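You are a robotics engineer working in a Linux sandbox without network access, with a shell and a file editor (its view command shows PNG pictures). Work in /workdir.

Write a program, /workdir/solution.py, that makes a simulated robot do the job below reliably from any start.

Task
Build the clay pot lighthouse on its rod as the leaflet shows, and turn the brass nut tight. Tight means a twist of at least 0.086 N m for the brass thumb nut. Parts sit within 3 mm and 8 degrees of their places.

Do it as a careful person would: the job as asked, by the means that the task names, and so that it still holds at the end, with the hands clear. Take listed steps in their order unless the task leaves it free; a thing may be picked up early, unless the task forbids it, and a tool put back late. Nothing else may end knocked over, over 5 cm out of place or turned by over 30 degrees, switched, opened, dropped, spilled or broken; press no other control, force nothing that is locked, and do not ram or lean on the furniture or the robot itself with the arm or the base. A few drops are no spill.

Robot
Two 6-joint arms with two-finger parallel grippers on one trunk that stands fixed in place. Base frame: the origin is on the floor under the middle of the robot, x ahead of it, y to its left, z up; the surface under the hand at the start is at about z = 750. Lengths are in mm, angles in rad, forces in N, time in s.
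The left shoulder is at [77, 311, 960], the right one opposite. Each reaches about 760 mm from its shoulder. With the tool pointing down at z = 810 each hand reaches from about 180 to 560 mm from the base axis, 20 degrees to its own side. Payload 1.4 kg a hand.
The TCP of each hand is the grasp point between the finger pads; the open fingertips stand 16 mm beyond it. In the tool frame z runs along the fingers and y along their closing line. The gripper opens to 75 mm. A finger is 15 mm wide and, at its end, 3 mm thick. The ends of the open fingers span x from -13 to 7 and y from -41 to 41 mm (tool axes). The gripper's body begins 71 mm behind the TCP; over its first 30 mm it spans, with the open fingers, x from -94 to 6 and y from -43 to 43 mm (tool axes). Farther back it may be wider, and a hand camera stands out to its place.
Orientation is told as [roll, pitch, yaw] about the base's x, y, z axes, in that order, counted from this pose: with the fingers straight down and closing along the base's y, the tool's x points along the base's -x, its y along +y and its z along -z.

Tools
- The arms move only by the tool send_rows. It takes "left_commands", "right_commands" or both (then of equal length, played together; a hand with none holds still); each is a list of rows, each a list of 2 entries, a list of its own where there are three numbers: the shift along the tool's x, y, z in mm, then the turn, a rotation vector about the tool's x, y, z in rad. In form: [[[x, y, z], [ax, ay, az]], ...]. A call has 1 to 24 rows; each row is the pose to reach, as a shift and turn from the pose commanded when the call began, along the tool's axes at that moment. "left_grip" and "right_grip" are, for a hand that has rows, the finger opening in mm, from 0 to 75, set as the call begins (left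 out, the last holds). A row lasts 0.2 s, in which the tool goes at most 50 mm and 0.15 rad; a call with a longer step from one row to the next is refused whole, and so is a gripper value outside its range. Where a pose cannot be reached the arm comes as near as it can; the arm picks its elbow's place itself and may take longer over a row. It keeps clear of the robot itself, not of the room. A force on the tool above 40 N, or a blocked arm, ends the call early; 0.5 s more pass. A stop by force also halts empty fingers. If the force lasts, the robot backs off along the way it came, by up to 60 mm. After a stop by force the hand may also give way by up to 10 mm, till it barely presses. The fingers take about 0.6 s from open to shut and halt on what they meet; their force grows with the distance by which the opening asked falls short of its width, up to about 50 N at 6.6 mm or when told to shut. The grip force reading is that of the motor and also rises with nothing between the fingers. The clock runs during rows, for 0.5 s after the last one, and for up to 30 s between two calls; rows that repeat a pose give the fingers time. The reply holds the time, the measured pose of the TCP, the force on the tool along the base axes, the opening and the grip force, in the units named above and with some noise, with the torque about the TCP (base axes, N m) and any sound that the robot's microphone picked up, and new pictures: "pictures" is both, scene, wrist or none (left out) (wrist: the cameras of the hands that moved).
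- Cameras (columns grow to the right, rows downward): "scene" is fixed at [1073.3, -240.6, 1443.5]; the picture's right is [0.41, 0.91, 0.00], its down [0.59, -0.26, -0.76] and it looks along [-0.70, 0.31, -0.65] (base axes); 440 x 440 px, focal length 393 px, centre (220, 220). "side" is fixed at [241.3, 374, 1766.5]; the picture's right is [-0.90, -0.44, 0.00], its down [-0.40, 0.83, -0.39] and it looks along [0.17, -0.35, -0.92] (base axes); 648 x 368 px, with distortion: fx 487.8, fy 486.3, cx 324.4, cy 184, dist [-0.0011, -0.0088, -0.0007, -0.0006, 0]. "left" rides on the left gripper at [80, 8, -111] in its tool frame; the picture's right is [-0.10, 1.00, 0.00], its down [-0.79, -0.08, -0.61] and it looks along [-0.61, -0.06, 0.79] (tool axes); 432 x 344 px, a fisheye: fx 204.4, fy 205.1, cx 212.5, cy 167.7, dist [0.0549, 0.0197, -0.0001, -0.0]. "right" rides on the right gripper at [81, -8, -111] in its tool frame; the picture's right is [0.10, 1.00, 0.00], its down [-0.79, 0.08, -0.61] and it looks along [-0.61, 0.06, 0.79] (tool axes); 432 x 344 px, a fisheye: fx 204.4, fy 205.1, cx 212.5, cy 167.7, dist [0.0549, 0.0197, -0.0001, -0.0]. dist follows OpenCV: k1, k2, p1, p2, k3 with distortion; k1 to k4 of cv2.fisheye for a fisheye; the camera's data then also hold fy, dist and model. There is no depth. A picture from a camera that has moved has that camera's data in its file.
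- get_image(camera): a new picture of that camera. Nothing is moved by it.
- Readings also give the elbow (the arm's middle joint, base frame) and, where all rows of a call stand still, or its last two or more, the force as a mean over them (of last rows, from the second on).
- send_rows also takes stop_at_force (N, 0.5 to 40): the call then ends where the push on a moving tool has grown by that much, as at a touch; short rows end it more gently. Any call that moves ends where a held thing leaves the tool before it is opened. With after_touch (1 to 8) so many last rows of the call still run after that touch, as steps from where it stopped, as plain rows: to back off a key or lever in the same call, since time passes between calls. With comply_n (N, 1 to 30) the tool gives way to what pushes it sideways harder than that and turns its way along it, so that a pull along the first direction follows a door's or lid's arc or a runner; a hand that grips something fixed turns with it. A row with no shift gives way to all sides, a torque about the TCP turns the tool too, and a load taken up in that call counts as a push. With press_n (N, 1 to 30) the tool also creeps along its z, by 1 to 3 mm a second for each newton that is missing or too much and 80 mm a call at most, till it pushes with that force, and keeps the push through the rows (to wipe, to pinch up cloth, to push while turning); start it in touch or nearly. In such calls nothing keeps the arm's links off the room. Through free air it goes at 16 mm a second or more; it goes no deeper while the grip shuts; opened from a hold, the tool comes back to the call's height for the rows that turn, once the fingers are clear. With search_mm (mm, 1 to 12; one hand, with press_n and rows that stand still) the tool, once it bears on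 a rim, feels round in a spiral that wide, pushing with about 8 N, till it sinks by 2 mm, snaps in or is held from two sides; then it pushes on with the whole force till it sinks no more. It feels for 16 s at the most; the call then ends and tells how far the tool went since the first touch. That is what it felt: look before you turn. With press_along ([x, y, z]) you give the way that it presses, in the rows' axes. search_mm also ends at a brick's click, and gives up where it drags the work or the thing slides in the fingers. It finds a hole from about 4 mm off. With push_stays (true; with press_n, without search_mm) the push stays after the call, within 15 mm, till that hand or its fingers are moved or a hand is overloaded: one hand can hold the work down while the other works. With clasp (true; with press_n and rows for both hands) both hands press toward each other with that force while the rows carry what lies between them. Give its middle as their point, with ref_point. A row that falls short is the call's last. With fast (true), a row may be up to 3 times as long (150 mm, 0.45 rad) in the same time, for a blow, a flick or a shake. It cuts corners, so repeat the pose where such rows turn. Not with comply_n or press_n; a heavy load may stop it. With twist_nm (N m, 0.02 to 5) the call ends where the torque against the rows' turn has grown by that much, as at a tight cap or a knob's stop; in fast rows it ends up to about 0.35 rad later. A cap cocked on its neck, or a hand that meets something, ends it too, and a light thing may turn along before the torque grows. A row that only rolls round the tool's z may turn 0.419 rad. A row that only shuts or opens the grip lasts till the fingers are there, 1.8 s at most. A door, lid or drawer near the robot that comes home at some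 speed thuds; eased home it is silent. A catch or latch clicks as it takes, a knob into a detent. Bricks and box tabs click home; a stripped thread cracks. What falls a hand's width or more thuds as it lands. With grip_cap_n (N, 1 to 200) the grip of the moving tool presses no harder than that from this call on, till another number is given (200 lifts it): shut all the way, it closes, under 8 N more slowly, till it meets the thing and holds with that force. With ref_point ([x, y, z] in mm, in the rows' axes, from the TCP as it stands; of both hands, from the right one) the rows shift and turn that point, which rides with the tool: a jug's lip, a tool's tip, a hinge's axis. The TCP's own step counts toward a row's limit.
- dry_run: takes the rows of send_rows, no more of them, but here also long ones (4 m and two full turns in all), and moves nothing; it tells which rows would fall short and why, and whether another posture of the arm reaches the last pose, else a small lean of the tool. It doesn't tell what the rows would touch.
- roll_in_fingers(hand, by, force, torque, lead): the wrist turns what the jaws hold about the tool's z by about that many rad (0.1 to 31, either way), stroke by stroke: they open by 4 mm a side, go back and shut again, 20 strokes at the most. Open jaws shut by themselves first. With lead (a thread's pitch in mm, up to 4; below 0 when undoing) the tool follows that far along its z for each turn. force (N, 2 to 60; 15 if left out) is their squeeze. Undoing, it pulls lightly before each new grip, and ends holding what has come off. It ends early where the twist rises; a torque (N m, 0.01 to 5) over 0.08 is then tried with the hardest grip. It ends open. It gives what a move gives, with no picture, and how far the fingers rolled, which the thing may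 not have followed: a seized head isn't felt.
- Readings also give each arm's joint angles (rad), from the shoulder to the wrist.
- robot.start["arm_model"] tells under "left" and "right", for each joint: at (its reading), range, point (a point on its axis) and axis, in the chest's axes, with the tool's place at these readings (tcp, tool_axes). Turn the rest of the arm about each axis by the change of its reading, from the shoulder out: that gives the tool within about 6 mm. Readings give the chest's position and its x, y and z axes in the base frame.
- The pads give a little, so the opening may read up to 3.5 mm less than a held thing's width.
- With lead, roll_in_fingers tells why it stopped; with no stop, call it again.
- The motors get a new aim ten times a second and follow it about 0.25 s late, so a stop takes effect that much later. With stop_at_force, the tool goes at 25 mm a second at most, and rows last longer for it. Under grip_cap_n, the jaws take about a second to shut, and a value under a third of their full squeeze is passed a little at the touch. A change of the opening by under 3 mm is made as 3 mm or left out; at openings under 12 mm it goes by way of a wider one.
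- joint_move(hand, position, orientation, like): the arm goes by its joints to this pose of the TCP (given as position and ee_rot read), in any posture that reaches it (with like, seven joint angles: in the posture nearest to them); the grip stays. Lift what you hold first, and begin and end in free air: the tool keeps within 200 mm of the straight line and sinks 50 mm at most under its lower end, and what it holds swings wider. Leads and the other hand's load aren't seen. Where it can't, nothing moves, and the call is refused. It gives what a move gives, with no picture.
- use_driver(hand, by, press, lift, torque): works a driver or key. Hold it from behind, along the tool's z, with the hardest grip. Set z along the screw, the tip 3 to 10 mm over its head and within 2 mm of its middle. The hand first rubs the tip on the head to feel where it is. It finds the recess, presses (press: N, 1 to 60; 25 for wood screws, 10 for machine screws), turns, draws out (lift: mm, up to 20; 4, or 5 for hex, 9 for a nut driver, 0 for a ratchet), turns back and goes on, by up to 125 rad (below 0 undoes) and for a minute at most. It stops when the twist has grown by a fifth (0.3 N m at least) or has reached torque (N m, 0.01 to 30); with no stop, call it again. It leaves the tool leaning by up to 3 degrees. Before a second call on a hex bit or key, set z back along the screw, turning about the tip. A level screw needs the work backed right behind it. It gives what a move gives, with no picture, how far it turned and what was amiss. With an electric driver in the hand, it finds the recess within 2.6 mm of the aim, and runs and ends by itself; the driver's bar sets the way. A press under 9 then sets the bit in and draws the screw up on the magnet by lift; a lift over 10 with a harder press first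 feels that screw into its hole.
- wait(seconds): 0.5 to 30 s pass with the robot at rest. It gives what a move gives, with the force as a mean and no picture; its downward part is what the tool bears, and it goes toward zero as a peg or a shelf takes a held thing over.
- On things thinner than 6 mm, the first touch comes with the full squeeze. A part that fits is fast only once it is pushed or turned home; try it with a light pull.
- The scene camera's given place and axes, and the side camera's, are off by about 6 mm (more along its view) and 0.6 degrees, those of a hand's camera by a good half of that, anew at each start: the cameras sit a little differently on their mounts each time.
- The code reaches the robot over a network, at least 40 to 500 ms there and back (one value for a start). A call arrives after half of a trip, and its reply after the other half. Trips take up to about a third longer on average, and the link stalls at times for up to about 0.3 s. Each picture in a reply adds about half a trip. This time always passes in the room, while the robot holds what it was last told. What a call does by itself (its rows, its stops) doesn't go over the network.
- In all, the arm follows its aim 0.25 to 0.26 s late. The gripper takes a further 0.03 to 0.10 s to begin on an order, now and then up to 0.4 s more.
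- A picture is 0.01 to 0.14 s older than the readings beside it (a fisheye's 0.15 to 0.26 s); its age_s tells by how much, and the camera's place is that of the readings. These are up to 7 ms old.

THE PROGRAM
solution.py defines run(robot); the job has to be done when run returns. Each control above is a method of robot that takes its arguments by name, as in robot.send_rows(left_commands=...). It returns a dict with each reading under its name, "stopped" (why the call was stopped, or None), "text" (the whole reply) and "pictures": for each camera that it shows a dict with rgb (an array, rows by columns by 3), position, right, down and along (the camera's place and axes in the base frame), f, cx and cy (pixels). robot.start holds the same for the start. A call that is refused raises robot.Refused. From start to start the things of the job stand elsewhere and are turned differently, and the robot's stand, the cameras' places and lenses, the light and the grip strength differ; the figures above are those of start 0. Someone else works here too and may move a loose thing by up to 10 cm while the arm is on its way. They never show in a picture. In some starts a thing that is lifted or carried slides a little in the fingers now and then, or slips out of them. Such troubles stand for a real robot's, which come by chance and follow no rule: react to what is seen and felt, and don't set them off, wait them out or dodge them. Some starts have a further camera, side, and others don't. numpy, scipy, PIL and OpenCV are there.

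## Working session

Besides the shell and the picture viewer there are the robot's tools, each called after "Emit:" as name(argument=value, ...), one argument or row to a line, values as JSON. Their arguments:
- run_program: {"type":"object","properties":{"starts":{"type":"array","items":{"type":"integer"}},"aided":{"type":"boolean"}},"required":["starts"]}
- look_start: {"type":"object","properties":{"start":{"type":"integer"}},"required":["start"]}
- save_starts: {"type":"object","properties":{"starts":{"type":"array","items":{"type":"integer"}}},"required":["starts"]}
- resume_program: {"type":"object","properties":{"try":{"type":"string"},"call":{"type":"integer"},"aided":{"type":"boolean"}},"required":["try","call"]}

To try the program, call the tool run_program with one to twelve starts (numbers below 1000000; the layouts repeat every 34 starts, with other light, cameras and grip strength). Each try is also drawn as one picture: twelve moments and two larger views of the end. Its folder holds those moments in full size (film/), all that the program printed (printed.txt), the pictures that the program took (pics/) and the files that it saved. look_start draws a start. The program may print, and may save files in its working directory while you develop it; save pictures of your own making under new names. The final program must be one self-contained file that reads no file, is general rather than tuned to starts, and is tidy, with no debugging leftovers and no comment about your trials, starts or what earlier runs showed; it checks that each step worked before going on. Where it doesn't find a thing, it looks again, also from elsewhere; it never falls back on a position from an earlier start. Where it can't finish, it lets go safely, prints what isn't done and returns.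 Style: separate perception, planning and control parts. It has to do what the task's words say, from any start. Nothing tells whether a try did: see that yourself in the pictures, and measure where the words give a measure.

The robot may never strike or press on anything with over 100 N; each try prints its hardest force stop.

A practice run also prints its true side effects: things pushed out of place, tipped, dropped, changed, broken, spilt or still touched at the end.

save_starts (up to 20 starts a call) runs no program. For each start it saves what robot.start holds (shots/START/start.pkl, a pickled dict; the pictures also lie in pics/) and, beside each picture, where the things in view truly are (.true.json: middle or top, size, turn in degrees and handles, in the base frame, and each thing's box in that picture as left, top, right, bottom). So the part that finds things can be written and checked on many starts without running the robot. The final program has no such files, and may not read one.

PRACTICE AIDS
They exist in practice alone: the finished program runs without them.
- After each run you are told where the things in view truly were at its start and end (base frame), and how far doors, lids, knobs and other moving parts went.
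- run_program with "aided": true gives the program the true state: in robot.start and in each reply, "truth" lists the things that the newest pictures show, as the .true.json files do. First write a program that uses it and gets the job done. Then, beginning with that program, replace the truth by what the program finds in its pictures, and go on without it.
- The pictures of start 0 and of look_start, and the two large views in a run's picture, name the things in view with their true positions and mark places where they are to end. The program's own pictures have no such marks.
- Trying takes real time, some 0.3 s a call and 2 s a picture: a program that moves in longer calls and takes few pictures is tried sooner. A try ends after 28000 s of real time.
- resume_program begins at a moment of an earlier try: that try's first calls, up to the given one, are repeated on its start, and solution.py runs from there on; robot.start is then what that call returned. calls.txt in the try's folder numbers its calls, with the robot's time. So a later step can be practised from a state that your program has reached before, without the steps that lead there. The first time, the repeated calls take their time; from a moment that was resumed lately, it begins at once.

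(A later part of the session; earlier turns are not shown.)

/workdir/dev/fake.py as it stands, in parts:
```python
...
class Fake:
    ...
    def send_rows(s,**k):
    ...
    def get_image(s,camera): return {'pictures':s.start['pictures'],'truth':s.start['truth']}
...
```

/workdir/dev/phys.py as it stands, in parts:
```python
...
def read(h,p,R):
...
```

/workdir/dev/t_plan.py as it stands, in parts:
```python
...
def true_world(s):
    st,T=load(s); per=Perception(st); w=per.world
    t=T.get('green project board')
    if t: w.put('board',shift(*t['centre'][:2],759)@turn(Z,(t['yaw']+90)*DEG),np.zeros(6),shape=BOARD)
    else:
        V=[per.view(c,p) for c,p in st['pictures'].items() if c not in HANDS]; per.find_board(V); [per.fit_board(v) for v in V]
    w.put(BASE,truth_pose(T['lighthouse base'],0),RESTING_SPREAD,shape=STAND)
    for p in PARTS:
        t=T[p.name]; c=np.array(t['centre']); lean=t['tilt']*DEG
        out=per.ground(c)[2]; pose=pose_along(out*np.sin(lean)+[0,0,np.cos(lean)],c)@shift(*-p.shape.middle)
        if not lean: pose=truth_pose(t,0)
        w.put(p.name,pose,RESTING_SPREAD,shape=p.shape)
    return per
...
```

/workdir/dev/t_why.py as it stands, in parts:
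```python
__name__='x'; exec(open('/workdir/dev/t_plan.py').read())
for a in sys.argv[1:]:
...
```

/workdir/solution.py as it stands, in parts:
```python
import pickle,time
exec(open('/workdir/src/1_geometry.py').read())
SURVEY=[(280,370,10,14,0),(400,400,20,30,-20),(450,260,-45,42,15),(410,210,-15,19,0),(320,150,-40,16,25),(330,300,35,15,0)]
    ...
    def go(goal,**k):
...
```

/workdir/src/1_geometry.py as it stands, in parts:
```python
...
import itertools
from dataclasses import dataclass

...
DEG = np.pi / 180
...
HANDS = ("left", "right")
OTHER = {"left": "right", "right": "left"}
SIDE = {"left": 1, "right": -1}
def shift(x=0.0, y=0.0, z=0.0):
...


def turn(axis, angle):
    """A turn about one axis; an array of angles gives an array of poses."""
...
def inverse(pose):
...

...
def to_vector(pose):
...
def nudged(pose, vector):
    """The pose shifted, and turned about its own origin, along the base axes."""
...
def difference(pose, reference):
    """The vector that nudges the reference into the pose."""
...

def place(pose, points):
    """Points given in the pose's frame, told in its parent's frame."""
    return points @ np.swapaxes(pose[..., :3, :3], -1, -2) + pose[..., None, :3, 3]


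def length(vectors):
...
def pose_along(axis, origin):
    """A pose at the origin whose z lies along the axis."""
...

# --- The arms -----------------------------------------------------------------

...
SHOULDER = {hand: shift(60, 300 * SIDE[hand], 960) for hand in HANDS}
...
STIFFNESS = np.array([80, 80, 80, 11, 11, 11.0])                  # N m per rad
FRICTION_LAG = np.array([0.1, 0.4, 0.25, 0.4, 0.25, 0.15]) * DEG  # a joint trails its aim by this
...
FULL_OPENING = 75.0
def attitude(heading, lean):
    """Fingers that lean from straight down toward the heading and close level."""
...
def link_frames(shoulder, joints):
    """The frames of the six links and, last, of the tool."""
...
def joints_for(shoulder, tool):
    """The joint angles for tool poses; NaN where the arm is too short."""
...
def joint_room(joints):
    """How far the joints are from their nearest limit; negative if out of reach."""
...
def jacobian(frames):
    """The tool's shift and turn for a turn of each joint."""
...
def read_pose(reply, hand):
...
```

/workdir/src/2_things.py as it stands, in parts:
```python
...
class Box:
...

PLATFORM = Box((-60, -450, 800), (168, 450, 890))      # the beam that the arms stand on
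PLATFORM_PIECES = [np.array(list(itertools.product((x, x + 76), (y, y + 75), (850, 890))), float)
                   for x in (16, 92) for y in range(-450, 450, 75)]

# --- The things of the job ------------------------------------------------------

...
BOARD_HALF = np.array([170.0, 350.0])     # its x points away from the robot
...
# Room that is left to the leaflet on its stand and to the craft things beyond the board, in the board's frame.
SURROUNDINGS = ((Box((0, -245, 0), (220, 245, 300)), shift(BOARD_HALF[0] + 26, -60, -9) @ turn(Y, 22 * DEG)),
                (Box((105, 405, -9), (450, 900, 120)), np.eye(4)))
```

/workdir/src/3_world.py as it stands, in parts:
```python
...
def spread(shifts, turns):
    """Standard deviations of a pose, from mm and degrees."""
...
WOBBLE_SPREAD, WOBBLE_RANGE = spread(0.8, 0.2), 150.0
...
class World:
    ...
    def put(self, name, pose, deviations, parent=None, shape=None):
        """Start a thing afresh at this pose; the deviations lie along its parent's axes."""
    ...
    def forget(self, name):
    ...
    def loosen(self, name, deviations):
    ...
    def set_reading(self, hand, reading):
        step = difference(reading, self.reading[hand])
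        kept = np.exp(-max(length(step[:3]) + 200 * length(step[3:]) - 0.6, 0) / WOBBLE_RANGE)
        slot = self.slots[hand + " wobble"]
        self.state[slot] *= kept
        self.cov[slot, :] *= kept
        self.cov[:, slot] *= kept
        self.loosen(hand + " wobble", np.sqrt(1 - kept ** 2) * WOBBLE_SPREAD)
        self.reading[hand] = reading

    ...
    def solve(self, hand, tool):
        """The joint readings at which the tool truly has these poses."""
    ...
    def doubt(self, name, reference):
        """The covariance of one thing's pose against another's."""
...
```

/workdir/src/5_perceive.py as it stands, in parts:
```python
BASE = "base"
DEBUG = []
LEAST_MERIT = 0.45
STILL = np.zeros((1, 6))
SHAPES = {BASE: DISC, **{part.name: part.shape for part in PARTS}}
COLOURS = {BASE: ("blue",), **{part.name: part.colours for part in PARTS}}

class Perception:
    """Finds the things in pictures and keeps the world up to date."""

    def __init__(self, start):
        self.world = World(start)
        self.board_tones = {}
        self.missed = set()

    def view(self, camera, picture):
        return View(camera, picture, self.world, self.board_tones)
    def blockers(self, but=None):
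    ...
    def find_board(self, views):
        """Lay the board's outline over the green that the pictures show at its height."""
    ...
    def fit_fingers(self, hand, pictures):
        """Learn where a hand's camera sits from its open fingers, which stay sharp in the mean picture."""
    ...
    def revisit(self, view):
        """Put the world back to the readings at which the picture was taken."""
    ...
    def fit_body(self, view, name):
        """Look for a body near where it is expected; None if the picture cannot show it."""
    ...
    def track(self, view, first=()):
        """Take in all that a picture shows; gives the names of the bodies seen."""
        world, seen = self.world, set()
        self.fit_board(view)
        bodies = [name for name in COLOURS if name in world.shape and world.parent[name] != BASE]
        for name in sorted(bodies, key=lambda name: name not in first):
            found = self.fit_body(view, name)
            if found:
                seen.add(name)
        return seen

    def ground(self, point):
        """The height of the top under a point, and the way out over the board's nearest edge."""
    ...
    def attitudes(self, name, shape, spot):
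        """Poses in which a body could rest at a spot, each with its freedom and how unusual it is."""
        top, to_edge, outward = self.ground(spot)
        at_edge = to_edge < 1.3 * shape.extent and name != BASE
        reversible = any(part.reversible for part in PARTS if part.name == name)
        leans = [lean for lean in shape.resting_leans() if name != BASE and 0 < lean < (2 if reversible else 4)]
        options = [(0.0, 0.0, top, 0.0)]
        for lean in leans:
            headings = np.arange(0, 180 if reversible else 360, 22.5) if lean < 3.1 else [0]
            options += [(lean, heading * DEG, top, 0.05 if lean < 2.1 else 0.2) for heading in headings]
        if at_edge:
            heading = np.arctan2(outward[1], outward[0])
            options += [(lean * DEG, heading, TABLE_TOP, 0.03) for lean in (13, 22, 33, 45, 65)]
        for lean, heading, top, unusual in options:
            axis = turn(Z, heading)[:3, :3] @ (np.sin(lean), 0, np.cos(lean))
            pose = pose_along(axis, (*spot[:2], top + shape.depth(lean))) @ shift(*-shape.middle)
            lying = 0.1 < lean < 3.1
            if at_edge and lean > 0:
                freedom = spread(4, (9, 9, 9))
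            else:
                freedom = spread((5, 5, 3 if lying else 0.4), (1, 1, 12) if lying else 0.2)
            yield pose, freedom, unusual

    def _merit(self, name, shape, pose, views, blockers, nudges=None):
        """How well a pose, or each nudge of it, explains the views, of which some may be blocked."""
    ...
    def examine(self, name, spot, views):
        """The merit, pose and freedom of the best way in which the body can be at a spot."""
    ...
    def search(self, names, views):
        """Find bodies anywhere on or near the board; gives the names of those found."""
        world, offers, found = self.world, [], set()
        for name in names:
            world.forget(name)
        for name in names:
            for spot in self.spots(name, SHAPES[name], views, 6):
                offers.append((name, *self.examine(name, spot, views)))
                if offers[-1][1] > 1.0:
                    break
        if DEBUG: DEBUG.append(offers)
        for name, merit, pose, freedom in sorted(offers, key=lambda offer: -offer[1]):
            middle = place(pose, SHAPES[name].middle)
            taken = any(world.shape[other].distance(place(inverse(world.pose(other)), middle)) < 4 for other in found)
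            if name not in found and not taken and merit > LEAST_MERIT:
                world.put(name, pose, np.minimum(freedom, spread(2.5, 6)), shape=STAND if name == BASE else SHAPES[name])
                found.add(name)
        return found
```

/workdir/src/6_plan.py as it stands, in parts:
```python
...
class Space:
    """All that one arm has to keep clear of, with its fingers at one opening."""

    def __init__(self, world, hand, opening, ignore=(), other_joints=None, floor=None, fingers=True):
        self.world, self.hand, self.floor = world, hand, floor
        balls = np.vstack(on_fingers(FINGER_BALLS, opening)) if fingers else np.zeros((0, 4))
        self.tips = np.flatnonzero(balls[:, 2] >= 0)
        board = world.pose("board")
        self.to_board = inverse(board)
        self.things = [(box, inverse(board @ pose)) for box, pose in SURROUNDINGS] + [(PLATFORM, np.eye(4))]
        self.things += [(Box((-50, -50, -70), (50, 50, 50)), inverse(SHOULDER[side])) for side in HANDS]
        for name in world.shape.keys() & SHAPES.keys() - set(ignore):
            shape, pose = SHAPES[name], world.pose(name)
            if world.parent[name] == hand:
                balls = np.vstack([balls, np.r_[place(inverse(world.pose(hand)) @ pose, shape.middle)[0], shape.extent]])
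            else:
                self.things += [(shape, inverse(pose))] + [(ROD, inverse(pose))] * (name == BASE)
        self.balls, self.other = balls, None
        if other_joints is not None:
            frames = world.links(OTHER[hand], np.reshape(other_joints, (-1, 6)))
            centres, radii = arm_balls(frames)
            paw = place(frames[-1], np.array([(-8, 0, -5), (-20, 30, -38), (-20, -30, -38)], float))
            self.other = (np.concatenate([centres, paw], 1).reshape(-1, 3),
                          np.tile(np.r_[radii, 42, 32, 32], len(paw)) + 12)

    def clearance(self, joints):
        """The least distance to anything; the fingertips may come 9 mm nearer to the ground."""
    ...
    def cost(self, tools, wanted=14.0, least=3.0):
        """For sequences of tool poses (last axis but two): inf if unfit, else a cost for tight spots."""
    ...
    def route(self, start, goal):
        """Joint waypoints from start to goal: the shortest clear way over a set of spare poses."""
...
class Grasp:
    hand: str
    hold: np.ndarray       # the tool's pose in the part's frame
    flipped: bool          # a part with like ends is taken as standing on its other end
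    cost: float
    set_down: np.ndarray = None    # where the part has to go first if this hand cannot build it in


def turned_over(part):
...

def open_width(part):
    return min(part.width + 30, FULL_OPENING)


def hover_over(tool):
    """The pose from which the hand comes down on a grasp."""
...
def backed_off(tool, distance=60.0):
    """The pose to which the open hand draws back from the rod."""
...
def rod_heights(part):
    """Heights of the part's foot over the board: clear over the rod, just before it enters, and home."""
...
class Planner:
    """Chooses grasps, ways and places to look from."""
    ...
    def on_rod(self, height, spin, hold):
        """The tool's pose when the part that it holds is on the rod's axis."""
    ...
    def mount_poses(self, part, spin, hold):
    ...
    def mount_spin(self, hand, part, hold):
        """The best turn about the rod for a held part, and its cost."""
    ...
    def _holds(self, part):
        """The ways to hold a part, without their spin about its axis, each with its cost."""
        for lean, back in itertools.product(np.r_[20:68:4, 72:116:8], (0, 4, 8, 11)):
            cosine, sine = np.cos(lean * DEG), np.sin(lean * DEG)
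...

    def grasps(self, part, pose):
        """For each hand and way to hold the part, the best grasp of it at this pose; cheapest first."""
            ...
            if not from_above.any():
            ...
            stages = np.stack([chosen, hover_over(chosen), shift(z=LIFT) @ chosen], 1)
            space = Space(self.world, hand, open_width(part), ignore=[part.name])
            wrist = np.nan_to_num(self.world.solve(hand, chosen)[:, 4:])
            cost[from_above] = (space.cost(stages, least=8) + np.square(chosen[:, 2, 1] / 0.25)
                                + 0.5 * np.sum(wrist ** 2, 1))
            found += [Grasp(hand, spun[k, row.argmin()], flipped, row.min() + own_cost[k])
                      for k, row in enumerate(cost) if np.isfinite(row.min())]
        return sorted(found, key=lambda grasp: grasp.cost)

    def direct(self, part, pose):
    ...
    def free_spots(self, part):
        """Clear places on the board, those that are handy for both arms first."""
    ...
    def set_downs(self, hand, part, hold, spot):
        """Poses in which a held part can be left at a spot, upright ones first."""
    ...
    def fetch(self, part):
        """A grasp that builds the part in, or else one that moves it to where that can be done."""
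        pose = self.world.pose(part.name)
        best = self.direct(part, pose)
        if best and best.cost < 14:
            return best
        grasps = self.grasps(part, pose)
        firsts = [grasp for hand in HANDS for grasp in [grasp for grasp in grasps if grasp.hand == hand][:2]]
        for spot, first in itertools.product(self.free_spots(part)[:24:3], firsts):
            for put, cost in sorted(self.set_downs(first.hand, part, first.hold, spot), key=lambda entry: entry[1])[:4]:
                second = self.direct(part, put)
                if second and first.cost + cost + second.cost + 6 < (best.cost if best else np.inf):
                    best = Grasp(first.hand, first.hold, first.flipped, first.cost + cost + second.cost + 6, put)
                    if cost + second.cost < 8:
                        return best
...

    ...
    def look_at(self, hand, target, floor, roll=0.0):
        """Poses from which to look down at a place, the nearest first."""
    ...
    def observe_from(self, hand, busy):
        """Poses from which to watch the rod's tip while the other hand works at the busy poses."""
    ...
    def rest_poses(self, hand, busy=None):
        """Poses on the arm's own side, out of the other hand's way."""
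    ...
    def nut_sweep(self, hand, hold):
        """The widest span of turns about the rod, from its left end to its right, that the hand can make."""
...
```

View /workdir/v.png

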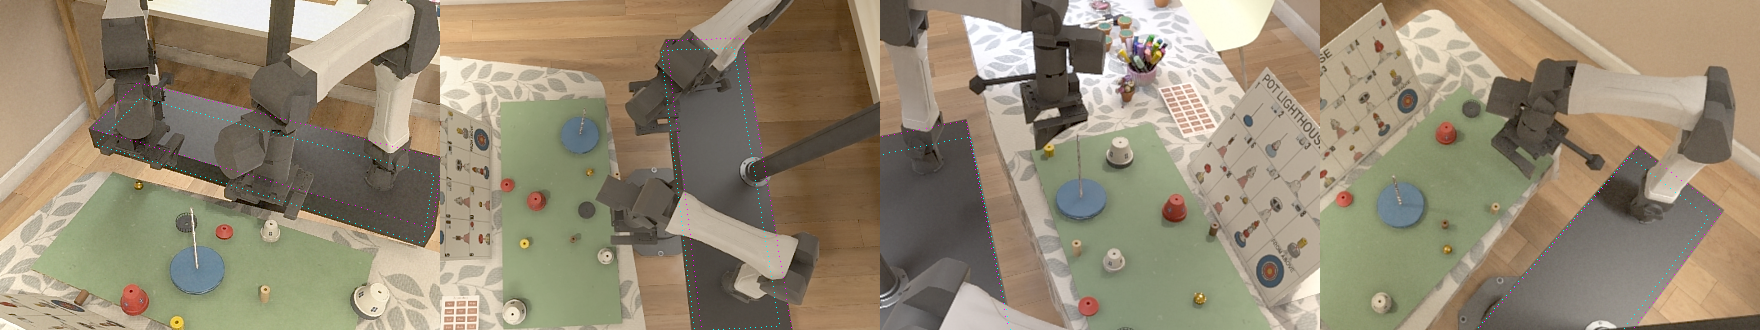

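```bash
cd /workdir; python3 - <<'E'
s=open('src/2_things.py').read()
a=s.index("PLATFORM = Box"); b=s.index("# --- The things of the job")
s=s[:a]+'''PLATFORM = Box((-80, -430, 803), (160, 430, 857))      # the beam that the arms stand on
PLATFORM_PIECES = [np.array(list(itertools.product((x, x + 80), (y, y + 86), (803, 857))), float)
                   for x in (0, 80) for y in range(-430, 430, 86)]


'''+s[b:]
s=s.replace("shift(BOARD_HALF[0] + 26, -60, -9) @ turn(Y, 22 * DEG)","shift(BOARD_HALF[0] + 28, -55, -9) @ turn(Y, 24 * DEG)").replace("(0, -245, 0), (220, 245, 300)","(0, -235, 0), (220, 235, 300)")
open('src/2_things.py','w').write(s)
s=open('src/6_plan.py').read()
s=s.replace("floor=None, fingers=True):","floor=None, fingers=True, daring=0.0):")
s=s.replace('''        self.things = [(box, inverse(board @ pose)) for box, pose in SURROUNDINGS] + [(PLATFORM, np.eye(4))]
        self.things += [(Box((-50, -50, -70), (50, 50, 50)), inverse(SHOULDER[side])) for side in HANDS]
''','''        self.things = [(box, inverse(shift(*daring * board[:3, 0]) @ board @ pose)) for box, pose in SURROUNDINGS]
        self.things += [(PLATFORM, np.eye(4))] + [(ARM_FOOT, inverse(SHOULDER[side])) for side in HANDS]
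''')
s=s.replace("np.r_[20:68:4, 72:116:8]","np.r_[4:28:8, 28:68:4, 72:116:8]")
s=s.replace("def grasps(self, part, pose):","def grasps(self, part, pose, tight=False):")
s=s.replace('''            space = Space(self.world, hand, open_width(part), ignore=[part.name])
            wrist''','''            space = Space(self.world, hand, open_width(part, tight), ignore=[part.name], daring=20 * tight)
            wrist''')
s=s.replace("(space.cost(stages, least=8) +","(space.cost(stages, least=5 if tight else 8) + 8 * tight +").replace("+ 8 * tight + np.square(chosen[:, 2, 1] / 0.25)\n                                + 0.5","+ 8 * tight\n                                + np.square(chosen[:, 2, 1] / 0.25) + 0.5")
s=s.replace("flipped, row.min() + own_cost[k])","flipped, tight, row.min() + own_cost[k])")
s=s.replace("        return sorted(found, key=lambda grasp: grasp.cost)\n","""        if not tight and min((grasp.cost for grasp in found), default=np.inf) > 8:
            found += self.grasps(part, pose, tight=True)
        return sorted(found, key=lambda grasp: grasp.cost)
""")
s=s.replace("    cost: float\n","    tight: bool            # there is little room, so the fingers open less\n    cost: float\n")
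s=s.replace('''def open_width(part):
    return min(part.width + 30, FULL_OPENING)''','''def open_width(part, tight=False):
    return min(part.width + (16 if tight else 28), FULL_OPENING)''')
s=s.replace('''                if second and first.cost + cost + second.cost + 6 < (best.cost if best else np.inf):
                    best = Grasp(first.hand, first.hold, first.flipped, first.cost + cost + second.cost + 6, put)
''','''                if second and first.cost + cost + second.cost + 6 < (best.cost if best else np.inf):
                    best = replace(first, cost=first.cost + cost + second.cost + 6, set_down=put)
''')
open('src/6_plan.py','w').write(s)
s=open('src/2_things.py').read()
s=s.replace("PLATFORM_PIECES = ","ARM_FOOT = Box((-42, -42, -105), (42, 42, 45))         # round the shoulder\nPLATFORM_PIECES = ",1)
open('src/2_things.py','w').write(s)
s=open('src/1_geometry.py').read()
s=s.replace("import dataclass","import dataclass, replace")
open('src/1_geometry.py','w').write(s)
s=open('dev/t_plan.py').read()
s=s.replace("out=per.ground(c)[2];","out=per.ground(c)[2]\n        if t['tilt']==90 and abs(t['size'][0]-t['size'][1])>=0 and s in (2,19,30): out=np.array([-out[1],out[0],0])\n       ")
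open('dev/t_plan.py','w').write(s)
E
python3 dev/t_plan.py 2 6 8 12 13 14 18 19 24 28 30 31 32;  python3 dev/t_why.py 6:3 12:4 24:4 28:6 31:6 32:8
```

```text
2  l60:1 l56:1 r56:1 r88:24 r44:0 l36:0 l40:0 r36:0 l36:0 nut [130, 130] 6s
6  l64:1 r56:1 l60:1 r44:7 r44:0 r36:0 r48:1 r36:1 r36:1 nut [0, 130] 2s
8  r60:0 l56:1 l56:1 l44:0 r44:0 r36:0 l44:2 r36:0 r36:0 nut [60, 130] 2s
12  l60:1 r56:1 l56:1 l44:1 r48:1 r36:1 l40:0 l36:0 r36:0 nut [130, 130] 2s
13  l60:0 l80:24 r60:1 r52:6 l44:0 r36:0 l40:1 l36:0 l36:0 nut [130, 105] 2s
14  r60:0 r56:1 r60:0 l48:0 l44:0 l36:0 l112:24> l52:5 l44:1 l44:2 nut [130, 0] 3s
18  r60:0 r60:0 r60:0 r44:0 r44:0 r36:0 l52:18> r40:0 r36:0 r48:2 nut [0, 120] 3s
19  l60:0 l56:1 r56:7> l56:1 r88:25 l44:1 l52:6 l40:0 l36:0 l40:2 nut [120, 0] 9s
24  l60:0 l56:1 r60:1 r44:0 r60:11 l36:1 r40:0 r36:0 r36:0 nut [128, 105] 3s
28  l60:0 r56:1 l56:1 r44:0 l44:0 r36:0 NONE(lantern) r36:0 r36:0 nut [98, 130] 2s
30  l60:0 l56:1 l56:1 r88:18 l44:1 l48:2 l40:0 l36:0 l36:2 nut [128, 0] 10s
31  l60:1 l56:2 r56:1 r44:0 r44:0 r36:0 l104:30> l52:5 l36:0 r36:0 nut [130, 112] 2s
32  l60:0 l72:7 r60:0 r44:0 r44:0 r36:0 l52:2 r36:1 NONE(brass thu) nut [0, 130] 2s
6 short spacer [ 172. -478.  766.] board [  91. -361.    7.] axis [0. 0. 1.] grasps 17
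   left no reach 0
   right 997 best 11.8 ground 11.8 [] z [-0.  -0.1 -1. ]
12 small pot [209. 308. 779.] board [-155.  263.   20.] axis [0. 0. 1.] grasps 15
   left 617 best 11.6 ground 22.2 [(2, 12), (3, 13)] z [ 0.1 -0.  -1. ]
   right 470 best 13.5 ground 23.2 [(2, 13), (5, 14)] z [-0.4  0.6 -0.7]
24 small pot [185. 183. 777.] board [-180.  193.   18.] axis [-0.3  0.   0.9] grasps 10
   left 403 best -12.7 ground 23.4 [(2, -13)] z [ 0.4 -0.  -0.9]
   right 1328 best 8.6 ground 24.2 [(2, 9)] z [-0.7  0.2 -0.7]
28 lantern [724. 295. 763.] board [199. 215.   4.] axis [1. 0. 0.] grasps 0
   left no reach 0
   right no reach 0
31 lantern [605.   4. 766.] board [190. -86.   7.] axis [0.9 0.  0.4] grasps 22
   left 51 best 4.2 ground 19.7 [(0, 4)] z [ 0.7  0.  -0.7]
   right 48 best 4.2 ground 19.7 [(0, 4)] z [ 0.7  0.  -0.7]
32 brass thumb nut [760.  79. 760.] board [195.   0.   1.] axis [ 0.6  0.  -0.8] grasps 0
   left no reach 0
   right no reach 0
```

```bash
cd /workdir; python3 - <<'E'
s=open('src/5_perceive.py').read()
s=s.replace("        self.missed = set()\n","        self.misses = dict.fromkeys(SHAPES, 0)      # pictures in a row that should have shown a body\n        self.tumbled = set()\n")
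s=s.replace('''            found = self.fit_body(view, name)
            if found:
                seen.add(name)
''','''            found = self.fit_body(view, name)
            if found is not None:
                self.misses[name] = 0 if found else self.misses[name] + 1
            if found:
                seen.add(name)
''')
s=s.replace("if name in world.shape and world.parent[name] != BASE]","if name in world.shape and (world.parent[name] != BASE or name in first)]")
s=s.replace("        options = [(0.0, 0.0, top, 0.0)]\n","        options = [(0.0, 0.0, top, 0.0)]\n        rare = 0.04 if at_edge or top < BOARD_TOP or name in self.tumbled else 0.15\n")
s=s.replace("0.05 if lean < 2.1 else 0.2","rare + 0.12 * (lean > 2.1)")
s=s.replace('''                world.put(name, pose, np.minimum(freedom, spread(2.5, 6)), shape=STAND if name == BASE else SHAPES[name])
                found.add(name)
        return found
''','''                self._accept(name, pose, freedom)
                found.add(name)
        return found

    def _accept(self, name, pose, freedom):
        self.world.put(name, pose, np.minimum(freedom, spread(2.5, 6)), shape=STAND if name == BASE else SHAPES[name])
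        self.misses[name] = 0

    def confirm(self, name, near_view, other_views):
        """Check from near by that a part is there, and how it stands or lies."""
        world, shape = self.world, SHAPES[name]
        pose = world.pose(name)
        middle = place(pose, shape.middle)[0]
        merit, best, freedom = self.examine(name, middle, [near_view] + other_views)
        near_merit = self._merit(name, shape, best, [near_view], self.blockers(name))[0]
        LOG(f"confirm {name} merit {merit:.2f} near {near_merit:.2f} axis {best[:3, 2].round(2)} was {pose[:3, 2].round(2)} off {(place(best, shape.middle)[0] - middle).round(1)}")
        if near_merit < LEAST_MERIT:
            return False
        same_way = best[:3, 2] @ pose[:3, 2]
        if (abs(same_way) if name in REVERSIBLE else same_way) < np.cos(7 * DEG) or self.misses[name] or length(place(best, shape.middle)[0] - middle) > 5:
            self._accept(name, best, freedom)
            self.fit_body(near_view, name)
        return True

    def calibrate(self, views):
        """Take in the board and the bodies of earlier pictures."""
        now = dict(self.world.reading)
        self.world.cov *= 2      # the same pictures may have been taken in before
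        for view in views:
            self.revisit(view)
            self.track(view)
        for hand in HANDS:
            self.world.set_reading(hand, now[hand])
''')
s=s.replace("        reversible = any(part.reversible for part in PARTS if part.name == name)\n","        reversible = name in REVERSIBLE\n")
s=s.replace("COLOURS = {BASE","REVERSIBLE = {part.name for part in PARTS if part.reversible}\nCOLOURS = {BASE")
s=s.replace("DEBUG = []\n","DEBUG = []\nLOG = lambda *a: None\n")
open('src/5_perceive.py','w').write(s)
E
cat > src/7_arms.py <<'E'


# =============================================================================
# Control
# =============================================================================

class Trouble(Exception):
    """A step did not work out."""


class Arms:
    """Moves the arms by rows and passes their readings on to the world."""

    def __init__(self, robot, world):
        self.robot, self.world, self.reply = robot, world, robot.start
        self.aim = dict(world.reading)

    def _note(self, reply):
        self.reply = reply
        for hand in HANDS:
            self.world.set_reading(hand, read_pose(reply, hand))
            self.world.opening[hand] = reply[hand + "_gripper_width"]

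    def send(self, hand, aims, opening=None, squeeze=None):
        """Play poses, given as the motors read them, one to a row."""
        options = {key: value for key, value in ((hand + "_grip", opening), ("grip_cap_n", squeeze)) if value is not None}
        for first in range(0, len(aims), 24):
            chunk = aims[first:first + 24]
            rows = [to_vector(inverse(self.aim[hand]) @ aim).reshape(2, 3).tolist() for aim in chunk]
            try:
                self._note(self.robot.send_rows(**{hand + "_commands": rows}, **options))
            except self.robot.Refused as refusal:
                raise Trouble(f"a move was refused: {refusal}") from refusal
            self.aim[hand], options = chunk[-1], {}
            if self.reply["stopped"]:
                self.aim = dict(self.world.reading)
                raise Trouble(f"the {hand} arm stopped: {self.reply['stopped']}")
            if "out of reach" in self.reply["text"]:
                LOG("short", [l for l in self.reply["text"].split("\n") if "reach" in l])
                self.aim[hand] = self.world.reading[hand]
                if length(difference(chunk[-1], self.aim[hand])[:3]) > 12:
                    raise Trouble(f"the {hand} arm fell short")

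    def grip(self, hand, opening, squeeze=None):
        self.send(hand, [self.aim[hand]], opening, squeeze)

    def glide(self, hand, waypoints, pace=38.0, opening=None, squeeze=None, wait=False):
        """Follow joint waypoints at so many mm a row, leading each joint by its friction."""
        start = self.world.joints(hand)
        corners = np.vstack([start, waypoints])
        if np.isnan(corners).any():
            raise Trouble(f"a pose is out of the {hand} arm's reach")
        way = np.vstack([np.linspace(a, b, 24, endpoint=False) for a, b in zip(corners, corners[1:])] + [corners[-1]])
        tools = link_frames(SHOULDER[hand], way)[-1]
        turns = Rotation.from_matrix(tools[1:, :3, :3] @ np.swapaxes(tools[:-1, :3, :3], 1, 2)).magnitude()
        clock = np.cumsum(np.r_[0, np.maximum(length(np.diff(tools[:, :3, 3], axis=0)) / pace, turns / 0.122) + 1e-9])
        strides = np.minimum(0.4 * np.arange(np.ceil(clock[-1] + 0.8), 0, -1), 1)
        times = np.cumsum(strides) / strides.sum() * clock[-1]
        joints = np.stack([np.interp(times, clock, column) for column in way.T], 1)
        lead = np.nan_to_num(joints_for(SHOULDER[hand], self.aim[hand]) - start)
        aims = [self.aim[hand]] * wait
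        for before, now in zip(np.vstack([start, joints]), joints):
            lead = np.clip(lead + now - before, -FRICTION_LAG, FRICTION_LAG)
            aims += self._steps(aims[-1] if aims else self.aim[hand], link_frames(SHOULDER[hand], now + lead)[-1])
        self.send(hand, aims, opening, squeeze)

    @staticmethod
    def _steps(last, aim):
        """As many rows as it takes to get from one aim to the next."""
        step = difference(aim, last)
        count = int(max(length(step[:3]) / 49, length(step[3:]) / 0.148)) + 1
        return [nudged(last, step * (k + 1) / count) for k in range(count)]

    def joints_at(self, hand, tools):
        """The joints for true tool poses near the present one, where its wobble still holds."""
        world = self.world
        here, wobble = world.pose(hand), world.state[world.slots[hand + " wobble"]]
        return world.solve(hand, np.array([
            nudged(tool, -wobble * np.exp(-travel(difference(tool, here)) / WOBBLE_RANGE)) for tool in tools]))

    def line(self, hand, *tools, **options):
        """Move straight from pose to pose."""
        poses = [self.world.pose(hand)]
        for tool in tools:
            last, step = poses[-1], difference(tool, poses[-1])
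            count = int(travel(step) / 20) + 1
            poses += [nudged(last, step * (k + 1) / count) for k in range(count)]
        self.glide(hand, self.joints_at(hand, poses[1:]), **options)

    def settle(self, hand, error, across, along):
        """Shift the aim till the error, a function that gives mm, is small across and along the vertical."""
        for _ in range(6):
            miss = error()
            if length(miss[:2]) <= across and abs(miss[2]) <= along:
                break
            self.send(hand, [shift(*0.7 * np.clip(miss, -8, 8)) @ self.aim[hand]])

    def pressing(self, hand, tool, force):
        """The aim at which the soft joints hold the tool at its pose while it presses straight down."""
        joints = self.joints_at(hand, [tool])[0]
        if np.isnan(joints).any():
            raise Trouble(f"a pose is out of the {hand} arm's reach")
        torques = -force * jacobian(link_frames(SHOULDER[hand], joints))[2] / 1000
        return link_frames(SHOULDER[hand], joints + torques / STIFFNESS)[-1]

    def press_through(self, hand, tools, forces):
        aims = [self.aim[hand]]
        for tool, force in zip(tools, forces):
            aims += self._steps(aims[-1], self.pressing(hand, tool, force))
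        self.send(hand, aims[1:])
E
cat > src/8_build.py <<'E'


CARRY_SQUEEZE, FULL_SQUEEZE = 15, 200
PITCH, NUT_RESTS = 1.0, ROD_TOP - 2      # the thread's lead, and the height at which the nut meets it
NUT_HOLD = shift(-3.5, 0, 14) @ attitude(0, 42 * DEG)
TIGHT_TWIST = 0.12                       # N m; well over what the task asks, as the reading is rough
HIGH_FLOOR, LOW_FLOOR = BOARD_TOP + ROD_TOP + 12, BOARD_TOP + 65


class Builder:
    """Carries the job out step by step and checks each step."""

    def __init__(self, robot):
        self.robot, self.eyes = robot, Perception(robot.start)
        self.world = self.eyes.world
        self.planner, self.arms = Planner(self.world), Arms(robot, self.world)
        self.overview = []       # the views of the last look round
        self.built = []

    # --- Looking and getting about ---

    def picture(self, camera):
        return self.robot.get_image(camera=camera)["pictures"][camera]

    def look(self, *cameras, first=()):
        """Take pictures in; gives their views and, for each, the bodies seen."""
        views = [self.eyes.view(camera, self.picture(camera)) for camera in cameras]
        seen = []
        for view in views:
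            self.eyes.revisit(view)
            seen.append(self.eyes.track(view, first))
        return views, seen

    @property
    def fixed_cameras(self):
        return [camera for camera in self.robot.start["pictures"] if camera not in HANDS]

    def space(self, hand, floor=None, ignore=()):
        opening = self.world.opening[hand] if self.held_by(hand) else FULL_OPENING
        return Space(self.world, hand, opening, ignore, self.world.joints(OTHER[hand]), floor)

    def held_by(self, hand):
        return next((part for part in PARTS if part.name in self.world.shape and self.world.parent[part.name] == hand), None)

    def travel(self, hand, tools, floor=None, opening=None):
        """Go to the first of these poses to which there is a clear way, if need be after the other arm has left."""
        for retry in (False, True):
            for goal in self.world.solve(hand, np.array(tools[:5]).reshape(-1, 4, 4)):
                space = self.space(hand, floor)
                if joint_room(goal) > 0 and space.clearance(goal) > 0:
                    way = space.route(self.world.joints(hand), goal)
                    if way is not None:
                        return self.arms.glide(hand, way[1:], opening=opening)
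            if not retry:
                self.rest(OTHER[hand], np.array(tools[:1]) if len(tools) else None, floor)
        raise Trouble(f"there is no clear way for the {hand} arm")

    def rest(self, hand, busy=None, floor=None):
        space = self.space(hand, floor)
        for goal in self.world.solve(hand, self.planner.rest_poses(hand, busy)):
            way = space.route(self.world.joints(hand), goal)
            if way is not None:
                return self.arms.glide(hand, way[1:])

    def make_room(self, hand, busy):
        """Send the other arm away if it stands near where this one is going to work."""
        other = OTHER[hand]
        space = Space(self.world, other, FULL_OPENING, SHAPES, self.world.solve(hand, busy))
        if space.clearance(self.world.joints(other)) < 30:
            self.rest(other, busy)

    def post_observer(self, hand, busy):
        """Bring the other hand's camera to where it sees the rod from the side."""
        other = OTHER[hand]
        posts = self.planner.observe_from(other, busy)
        here = self.world.pose(other)
        if not len(posts):
            self.make_room(hand, busy)
        elif not any(travel(difference(post, here)) < 30 for post in posts[:4]):
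            self.travel(other, posts, opening=FULL_OPENING)

    def look_round(self, targets, floor):
        """Pictures from both hands, each with the readings of its time; targets are places for each hand."""
        shots = []
        for hand, places in targets.items():
            for target, roll in zip(places, itertools.cycle((0, 22, -22))):
                tools = self.planner.look_at(hand, target, floor, roll * DEG)
                if len(tools):
                    try:
                        self.travel(hand, tools, floor, FULL_OPENING)
                    except Trouble as trouble:
                        LOG("survey", trouble)
                        continue
                    shots.append((hand, self.picture(hand), dict(self.world.reading)))
            self.rest(hand, floor=floor)
        return shots + [(camera, self.picture(camera), dict(self.world.reading)) for camera in self.fixed_cameras]

    def views_of(self, shots):
        views = []
        for camera, picture, readings in shots:
            for hand in HANDS:
                self.world.set_reading(hand, readings[hand])
            views.append(self.eyes.view(camera, picture))
        return views

    def survey_targets(self, reach):
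        """Places all over the board, for each hand the nearest ones."""
        local = [(x * reach, y * reach, 0) for y in (-250, 0, 250) for x in (-95, 105)]
        places = place(self.world.pose("board"), np.array(local, float))
        targets = {}
        for hand in HANDS:
            nearest = places[np.argsort(length(places - SHOULDER[hand][:3, 3]))[:5]]
            targets[hand] = nearest[np.argsort(SIDE[hand] * np.arctan2(nearest[:, 1] - SHOULDER[hand][1, 3], nearest[:, 0]))]
        return targets

    def survey(self):
        """Find the board, learn the errors of arms and cameras, and find all parts."""
        eyes, world = self.eyes, self.world
        for hand in HANDS:
            self.arms.line(hand, shift(*world.pose(hand)[:2, 3], 1055) @ attitude(0, 20 * DEG), opening=FULL_OPENING)
        views = [eyes.view(camera, self.picture(camera)) for camera in self.fixed_cameras]
        if not (eyes.find_board(views) or eyes.find_board(views + [eyes.view(hand, self.picture(hand)) for hand in HANDS])):
            raise Trouble("the board is not to be seen")
        eyes.calibrate(views)
        shots = self.look_round(self.survey_targets(1.0), HIGH_FLOOR)
        for hand in HANDS:
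            pictures = [picture for camera, picture, _ in shots if camera == hand]
            fit = eyes.fit_fingers(hand, [self.robot.start["pictures"][hand]] + pictures)
            LOG("fingers", hand, round(fit, 2), world.state[world.slots[hand + " camera"]][:3].round(1))
        self.overview = self.views_of(shots)
        eyes.calibrate(self.overview)
        for names in ([BASE], [part.name for part in PARTS]):
            eyes.search(names, self.overview)
            eyes.calibrate(self.overview)
        self.find(BASE)

    def loose(self):
        return [name for name in SHAPES if name not in self.built and self.world.parent.get(name) not in HANDS]

    def search(self, views, wanted):
        """Search these views for the wanted body and for all others that are not where they were."""
        names = [name for name in self.loose() if name == wanted or name not in self.world.shape or self.eyes.misses[name] >= 3]
        before = {name: self.world.shape[name] for name in names if name in self.world.shape}
        found = self.eyes.search(names, views)
        LOG("search", names, "found", {name: self.world.pose(name)[:3, 2:].T.round(1).tolist() for name in found})
        if BASE in before and BASE not in found:
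            self.world.shape[BASE] = before[BASE]
        return wanted in found

    def find(self, name, near=None):
        """Make sure that a body's place is known, looking from ever more places."""
        if name in self.world.shape and near is None:
            return
        floor = LOW_FLOOR if BASE in self.world.shape and name != BASE else HIGH_FLOOR
        rounds = [self.survey_targets(reach) for reach in (1.0, 1.5)]
        if near is not None:
            rounds.insert(0, {hand: [near] for hand in HANDS})
        for targets in rounds:
            views = self.views_of(self.look_round({hand: places for hand, places in targets.items() if not self.held_by(hand)}, floor))
            self.eyes.calibrate(views)
            self.overview = views
            if self.search(views, name):
                return
        raise Trouble(f"the {name} is not to be found")

    # --- Taking and leaving parts ---

    def middle_of(self, part):
        return place(self.world.pose(part.name), part.shape.middle)[0]

    def grasp_pose(self, part, grasp, planned):
        """The grasp on the part as it is seen now, turned about its axis as it was planned."""
        pose = self.world.pose(part.name)
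        if part.reversible and pose[:3, 2] @ planned[:3, 2] < 0:
            pose = pose @ turned_over(part)
        pose = pose @ pose_along(pose[:3, :3].T @ planned[:3, 2], (0, 0, 0))
        spin = pose[:3, :3].T @ planned[:3, 0]
        own = self.world.pose(part.name) @ (turned_over(part) if pose[:3, 2] @ self.world.pose(part.name)[:3, 2] < 0 else np.eye(4))
        own = own @ turn(Z, np.arctan2(spin[1], spin[0]))
        return own, own @ grasp.hold

    def approach(self, part):
        """Bring a hand over the part and make sure of it there; gives the grasp and the part's pose in it."""
        world = self.world
        for _ in range(5):
            self.find(part.name)
            grasp = self.planner.fetch(part)
            if grasp is None:
                self.find(part.name, near=self.middle_of(part))
                grasp = self.planner.fetch(part)
            if grasp is None:
                raise Trouble(f"no hand can take the {part.name} where it is")
            hand, planned = grasp.hand, world.pose(part.name) @ (turned_over(part) if grasp.flipped else np.eye(4))
            tool = planned @ grasp.hold
            LOG(f"grasp {part.name} {hand} lean {np.degrees(np.arccos(-grasp.hold[2, 2])):.0f} cost {grasp.cost:.1f} tight {grasp.tight} relay {grasp.set_down is not None} at {tool[:3, 3].round()}")
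            self.make_room(hand, np.array([tool, hover_over(tool)]))
            self.travel(hand, [hover_over(tool), shift(z=35) @ hover_over(tool)], opening=open_width(part, grasp.tight))
            views, _ = self.look("scene", hand, first=[part.name])
            if not self.eyes.confirm(part.name, views[1], views[:1] + self.overview):
                last = self.middle_of(part)
                if not self.search(views + self.look(OTHER[hand], *self.fixed_cameras[1:])[0], part.name):
                    self.find(part.name, near=last)
                self.overview = []
                continue
            change = difference(self.grasp_pose(part, grasp, planned)[1], tool)
            if length(change[:3]) < 9 and length(change[3:]) < 9 * DEG:
                return grasp, planned
        raise Trouble(f"the {part.name} does not stay where it is seen")

    def pick(self, part):
        world, arms = self.world, self.arms
        grasp, planned = self.approach(part)
        hand = grasp.hand

        def error():
            return difference(self.grasp_pose(part, grasp, planned)[1], world.pose(hand))[:3]

        tool = self.grasp_pose(part, grasp, planned)[1]
        arms.line(hand, shift(z=3) @ tool, pace=16)
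        seen = self.look(hand, first=[part.name])[1][0]
        LOG("at grasp", error().round(1), part.name in seen)
        if length(error()) > 12 or self.eyes.misses[part.name]:
            arms.line(hand, hover_over(tool), pace=20)
            raise Trouble(f"the {part.name} is not between the fingers")
        arms.settle(hand, error, 1.2, 1.2)
        standing, in_hand = self.grasp_pose(part, grasp, planned)[0], inverse(world.pose(hand))
        arms.grip(hand, 0, CARRY_SQUEEZE)
        LOG("width", world.opening[hand], "error", error().round(1))
        if abs(world.opening[hand] - part.width) > 3.5 + 0.08 * part.width:
            arms.line(hand, hover_over(tool), pace=20, opening=open_width(part, grasp.tight), wait=True)
            world.loosen(part.name, spread((6, 6, 0), 0))
            raise Trouble(f"the fingers did not close on the {part.name} as they should")
        # The fingers bring the part's axis into the plane between them.
        held = in_hand @ standing
        middle = place(held, part.shape.middle)[0] * (1, 0, 1)
        held = pose_along(held[:3, 2] * (1, 0, 1), middle) @ shift(*-part.shape.middle)
        world.put(part.name, world.pose(hand) @ held, spread((1.2, 0.6, 1.2), (1.5, 2, 1.5)), hand)
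        arms.line(hand, shift(z=LIFT) @ world.pose(hand), pace=18)
        self.check_hold(hand, part)
        return grasp

    def check_hold(self, hand, part):
        if self.world.opening[hand] < 0.6 * part.width:
            raise Trouble(f"the {part.name} has slipped out of the fingers")

    def hold_of(self, hand, part):
        """The tool's pose in the held part's frame, turned so that the hand heads along its x."""
        hold = inverse(self.world.pose(part.name)) @ self.world.pose(hand)
        return turn(Z, np.pi / 2 - np.arctan2(hold[1, 1], hold[0, 1])) @ hold

    def see_held(self, hand, part, cameras):
        """Measure how the part sits in the fingers, where it may have slid."""
        self.check_hold(hand, part)
        self.world.loosen(part.name, spread((1.5, 0.3, 1.5), (1, 3, 1)))
        views, seen = self.look(*cameras, first=[part.name])
        if part.name not in seen[0]:
            for view, wider in itertools.product(views[:1], (1, 2)):
                self.world.loosen(part.name, wider * spread((4, 0.7, 4), (2, 8, 2)))
                if self.eyes.fit_body(view, part.name):
                    LOG("slid in the fingers")
                    return self.look(*cameras, first=[part.name])[1]
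            raise Trouble(f"the {part.name} is not to be seen in the fingers")
        return seen

    def set_down(self, hand, part, pose):
        """Leave the held part on the board at this pose."""
        world, arms = self.world, self.arms
        tool = pose @ inverse(world.pose(part.name)) @ world.pose(hand)
        self.make_room(hand, np.array([tool, hover_over(tool)]))
        self.travel(hand, [shift(z=LIFT) @ tool])
        self.check_hold(hand, part)
        try:
            self.see_held(hand, part, [hand])
        except Trouble as trouble:
            LOG(trouble)
        seen = world.pose(part.name)
        pose = pose_along(pose[:3, 2], pose[:3, 3]) @ inverse(pose_along(seen[:3, 2], seen[:3, 3])) @ seen
        tool = pose @ inverse(seen) @ world.pose(hand)
        arms.line(hand, shift(z=2) @ tool, pace=14)
        arms.settle(hand, lambda: tool[:3, 3] - world.pose(hand)[:3, 3], 3, 1)
        left = shift(*(world.pose(hand)[:2, 3] - tool[:2, 3])) @ pose
        arms.grip(hand, open_width(part))
        lying = pose[2, 2] < 0.9
        world.put(part.name, left, spread((4, 4, 0.4), (3, 3, 8) if lying else 0.2))
        self.eyes.tumbled.add(part.name)
        self.overview = []
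        arms.line(hand, hover_over(world.pose(hand)), pace=20)

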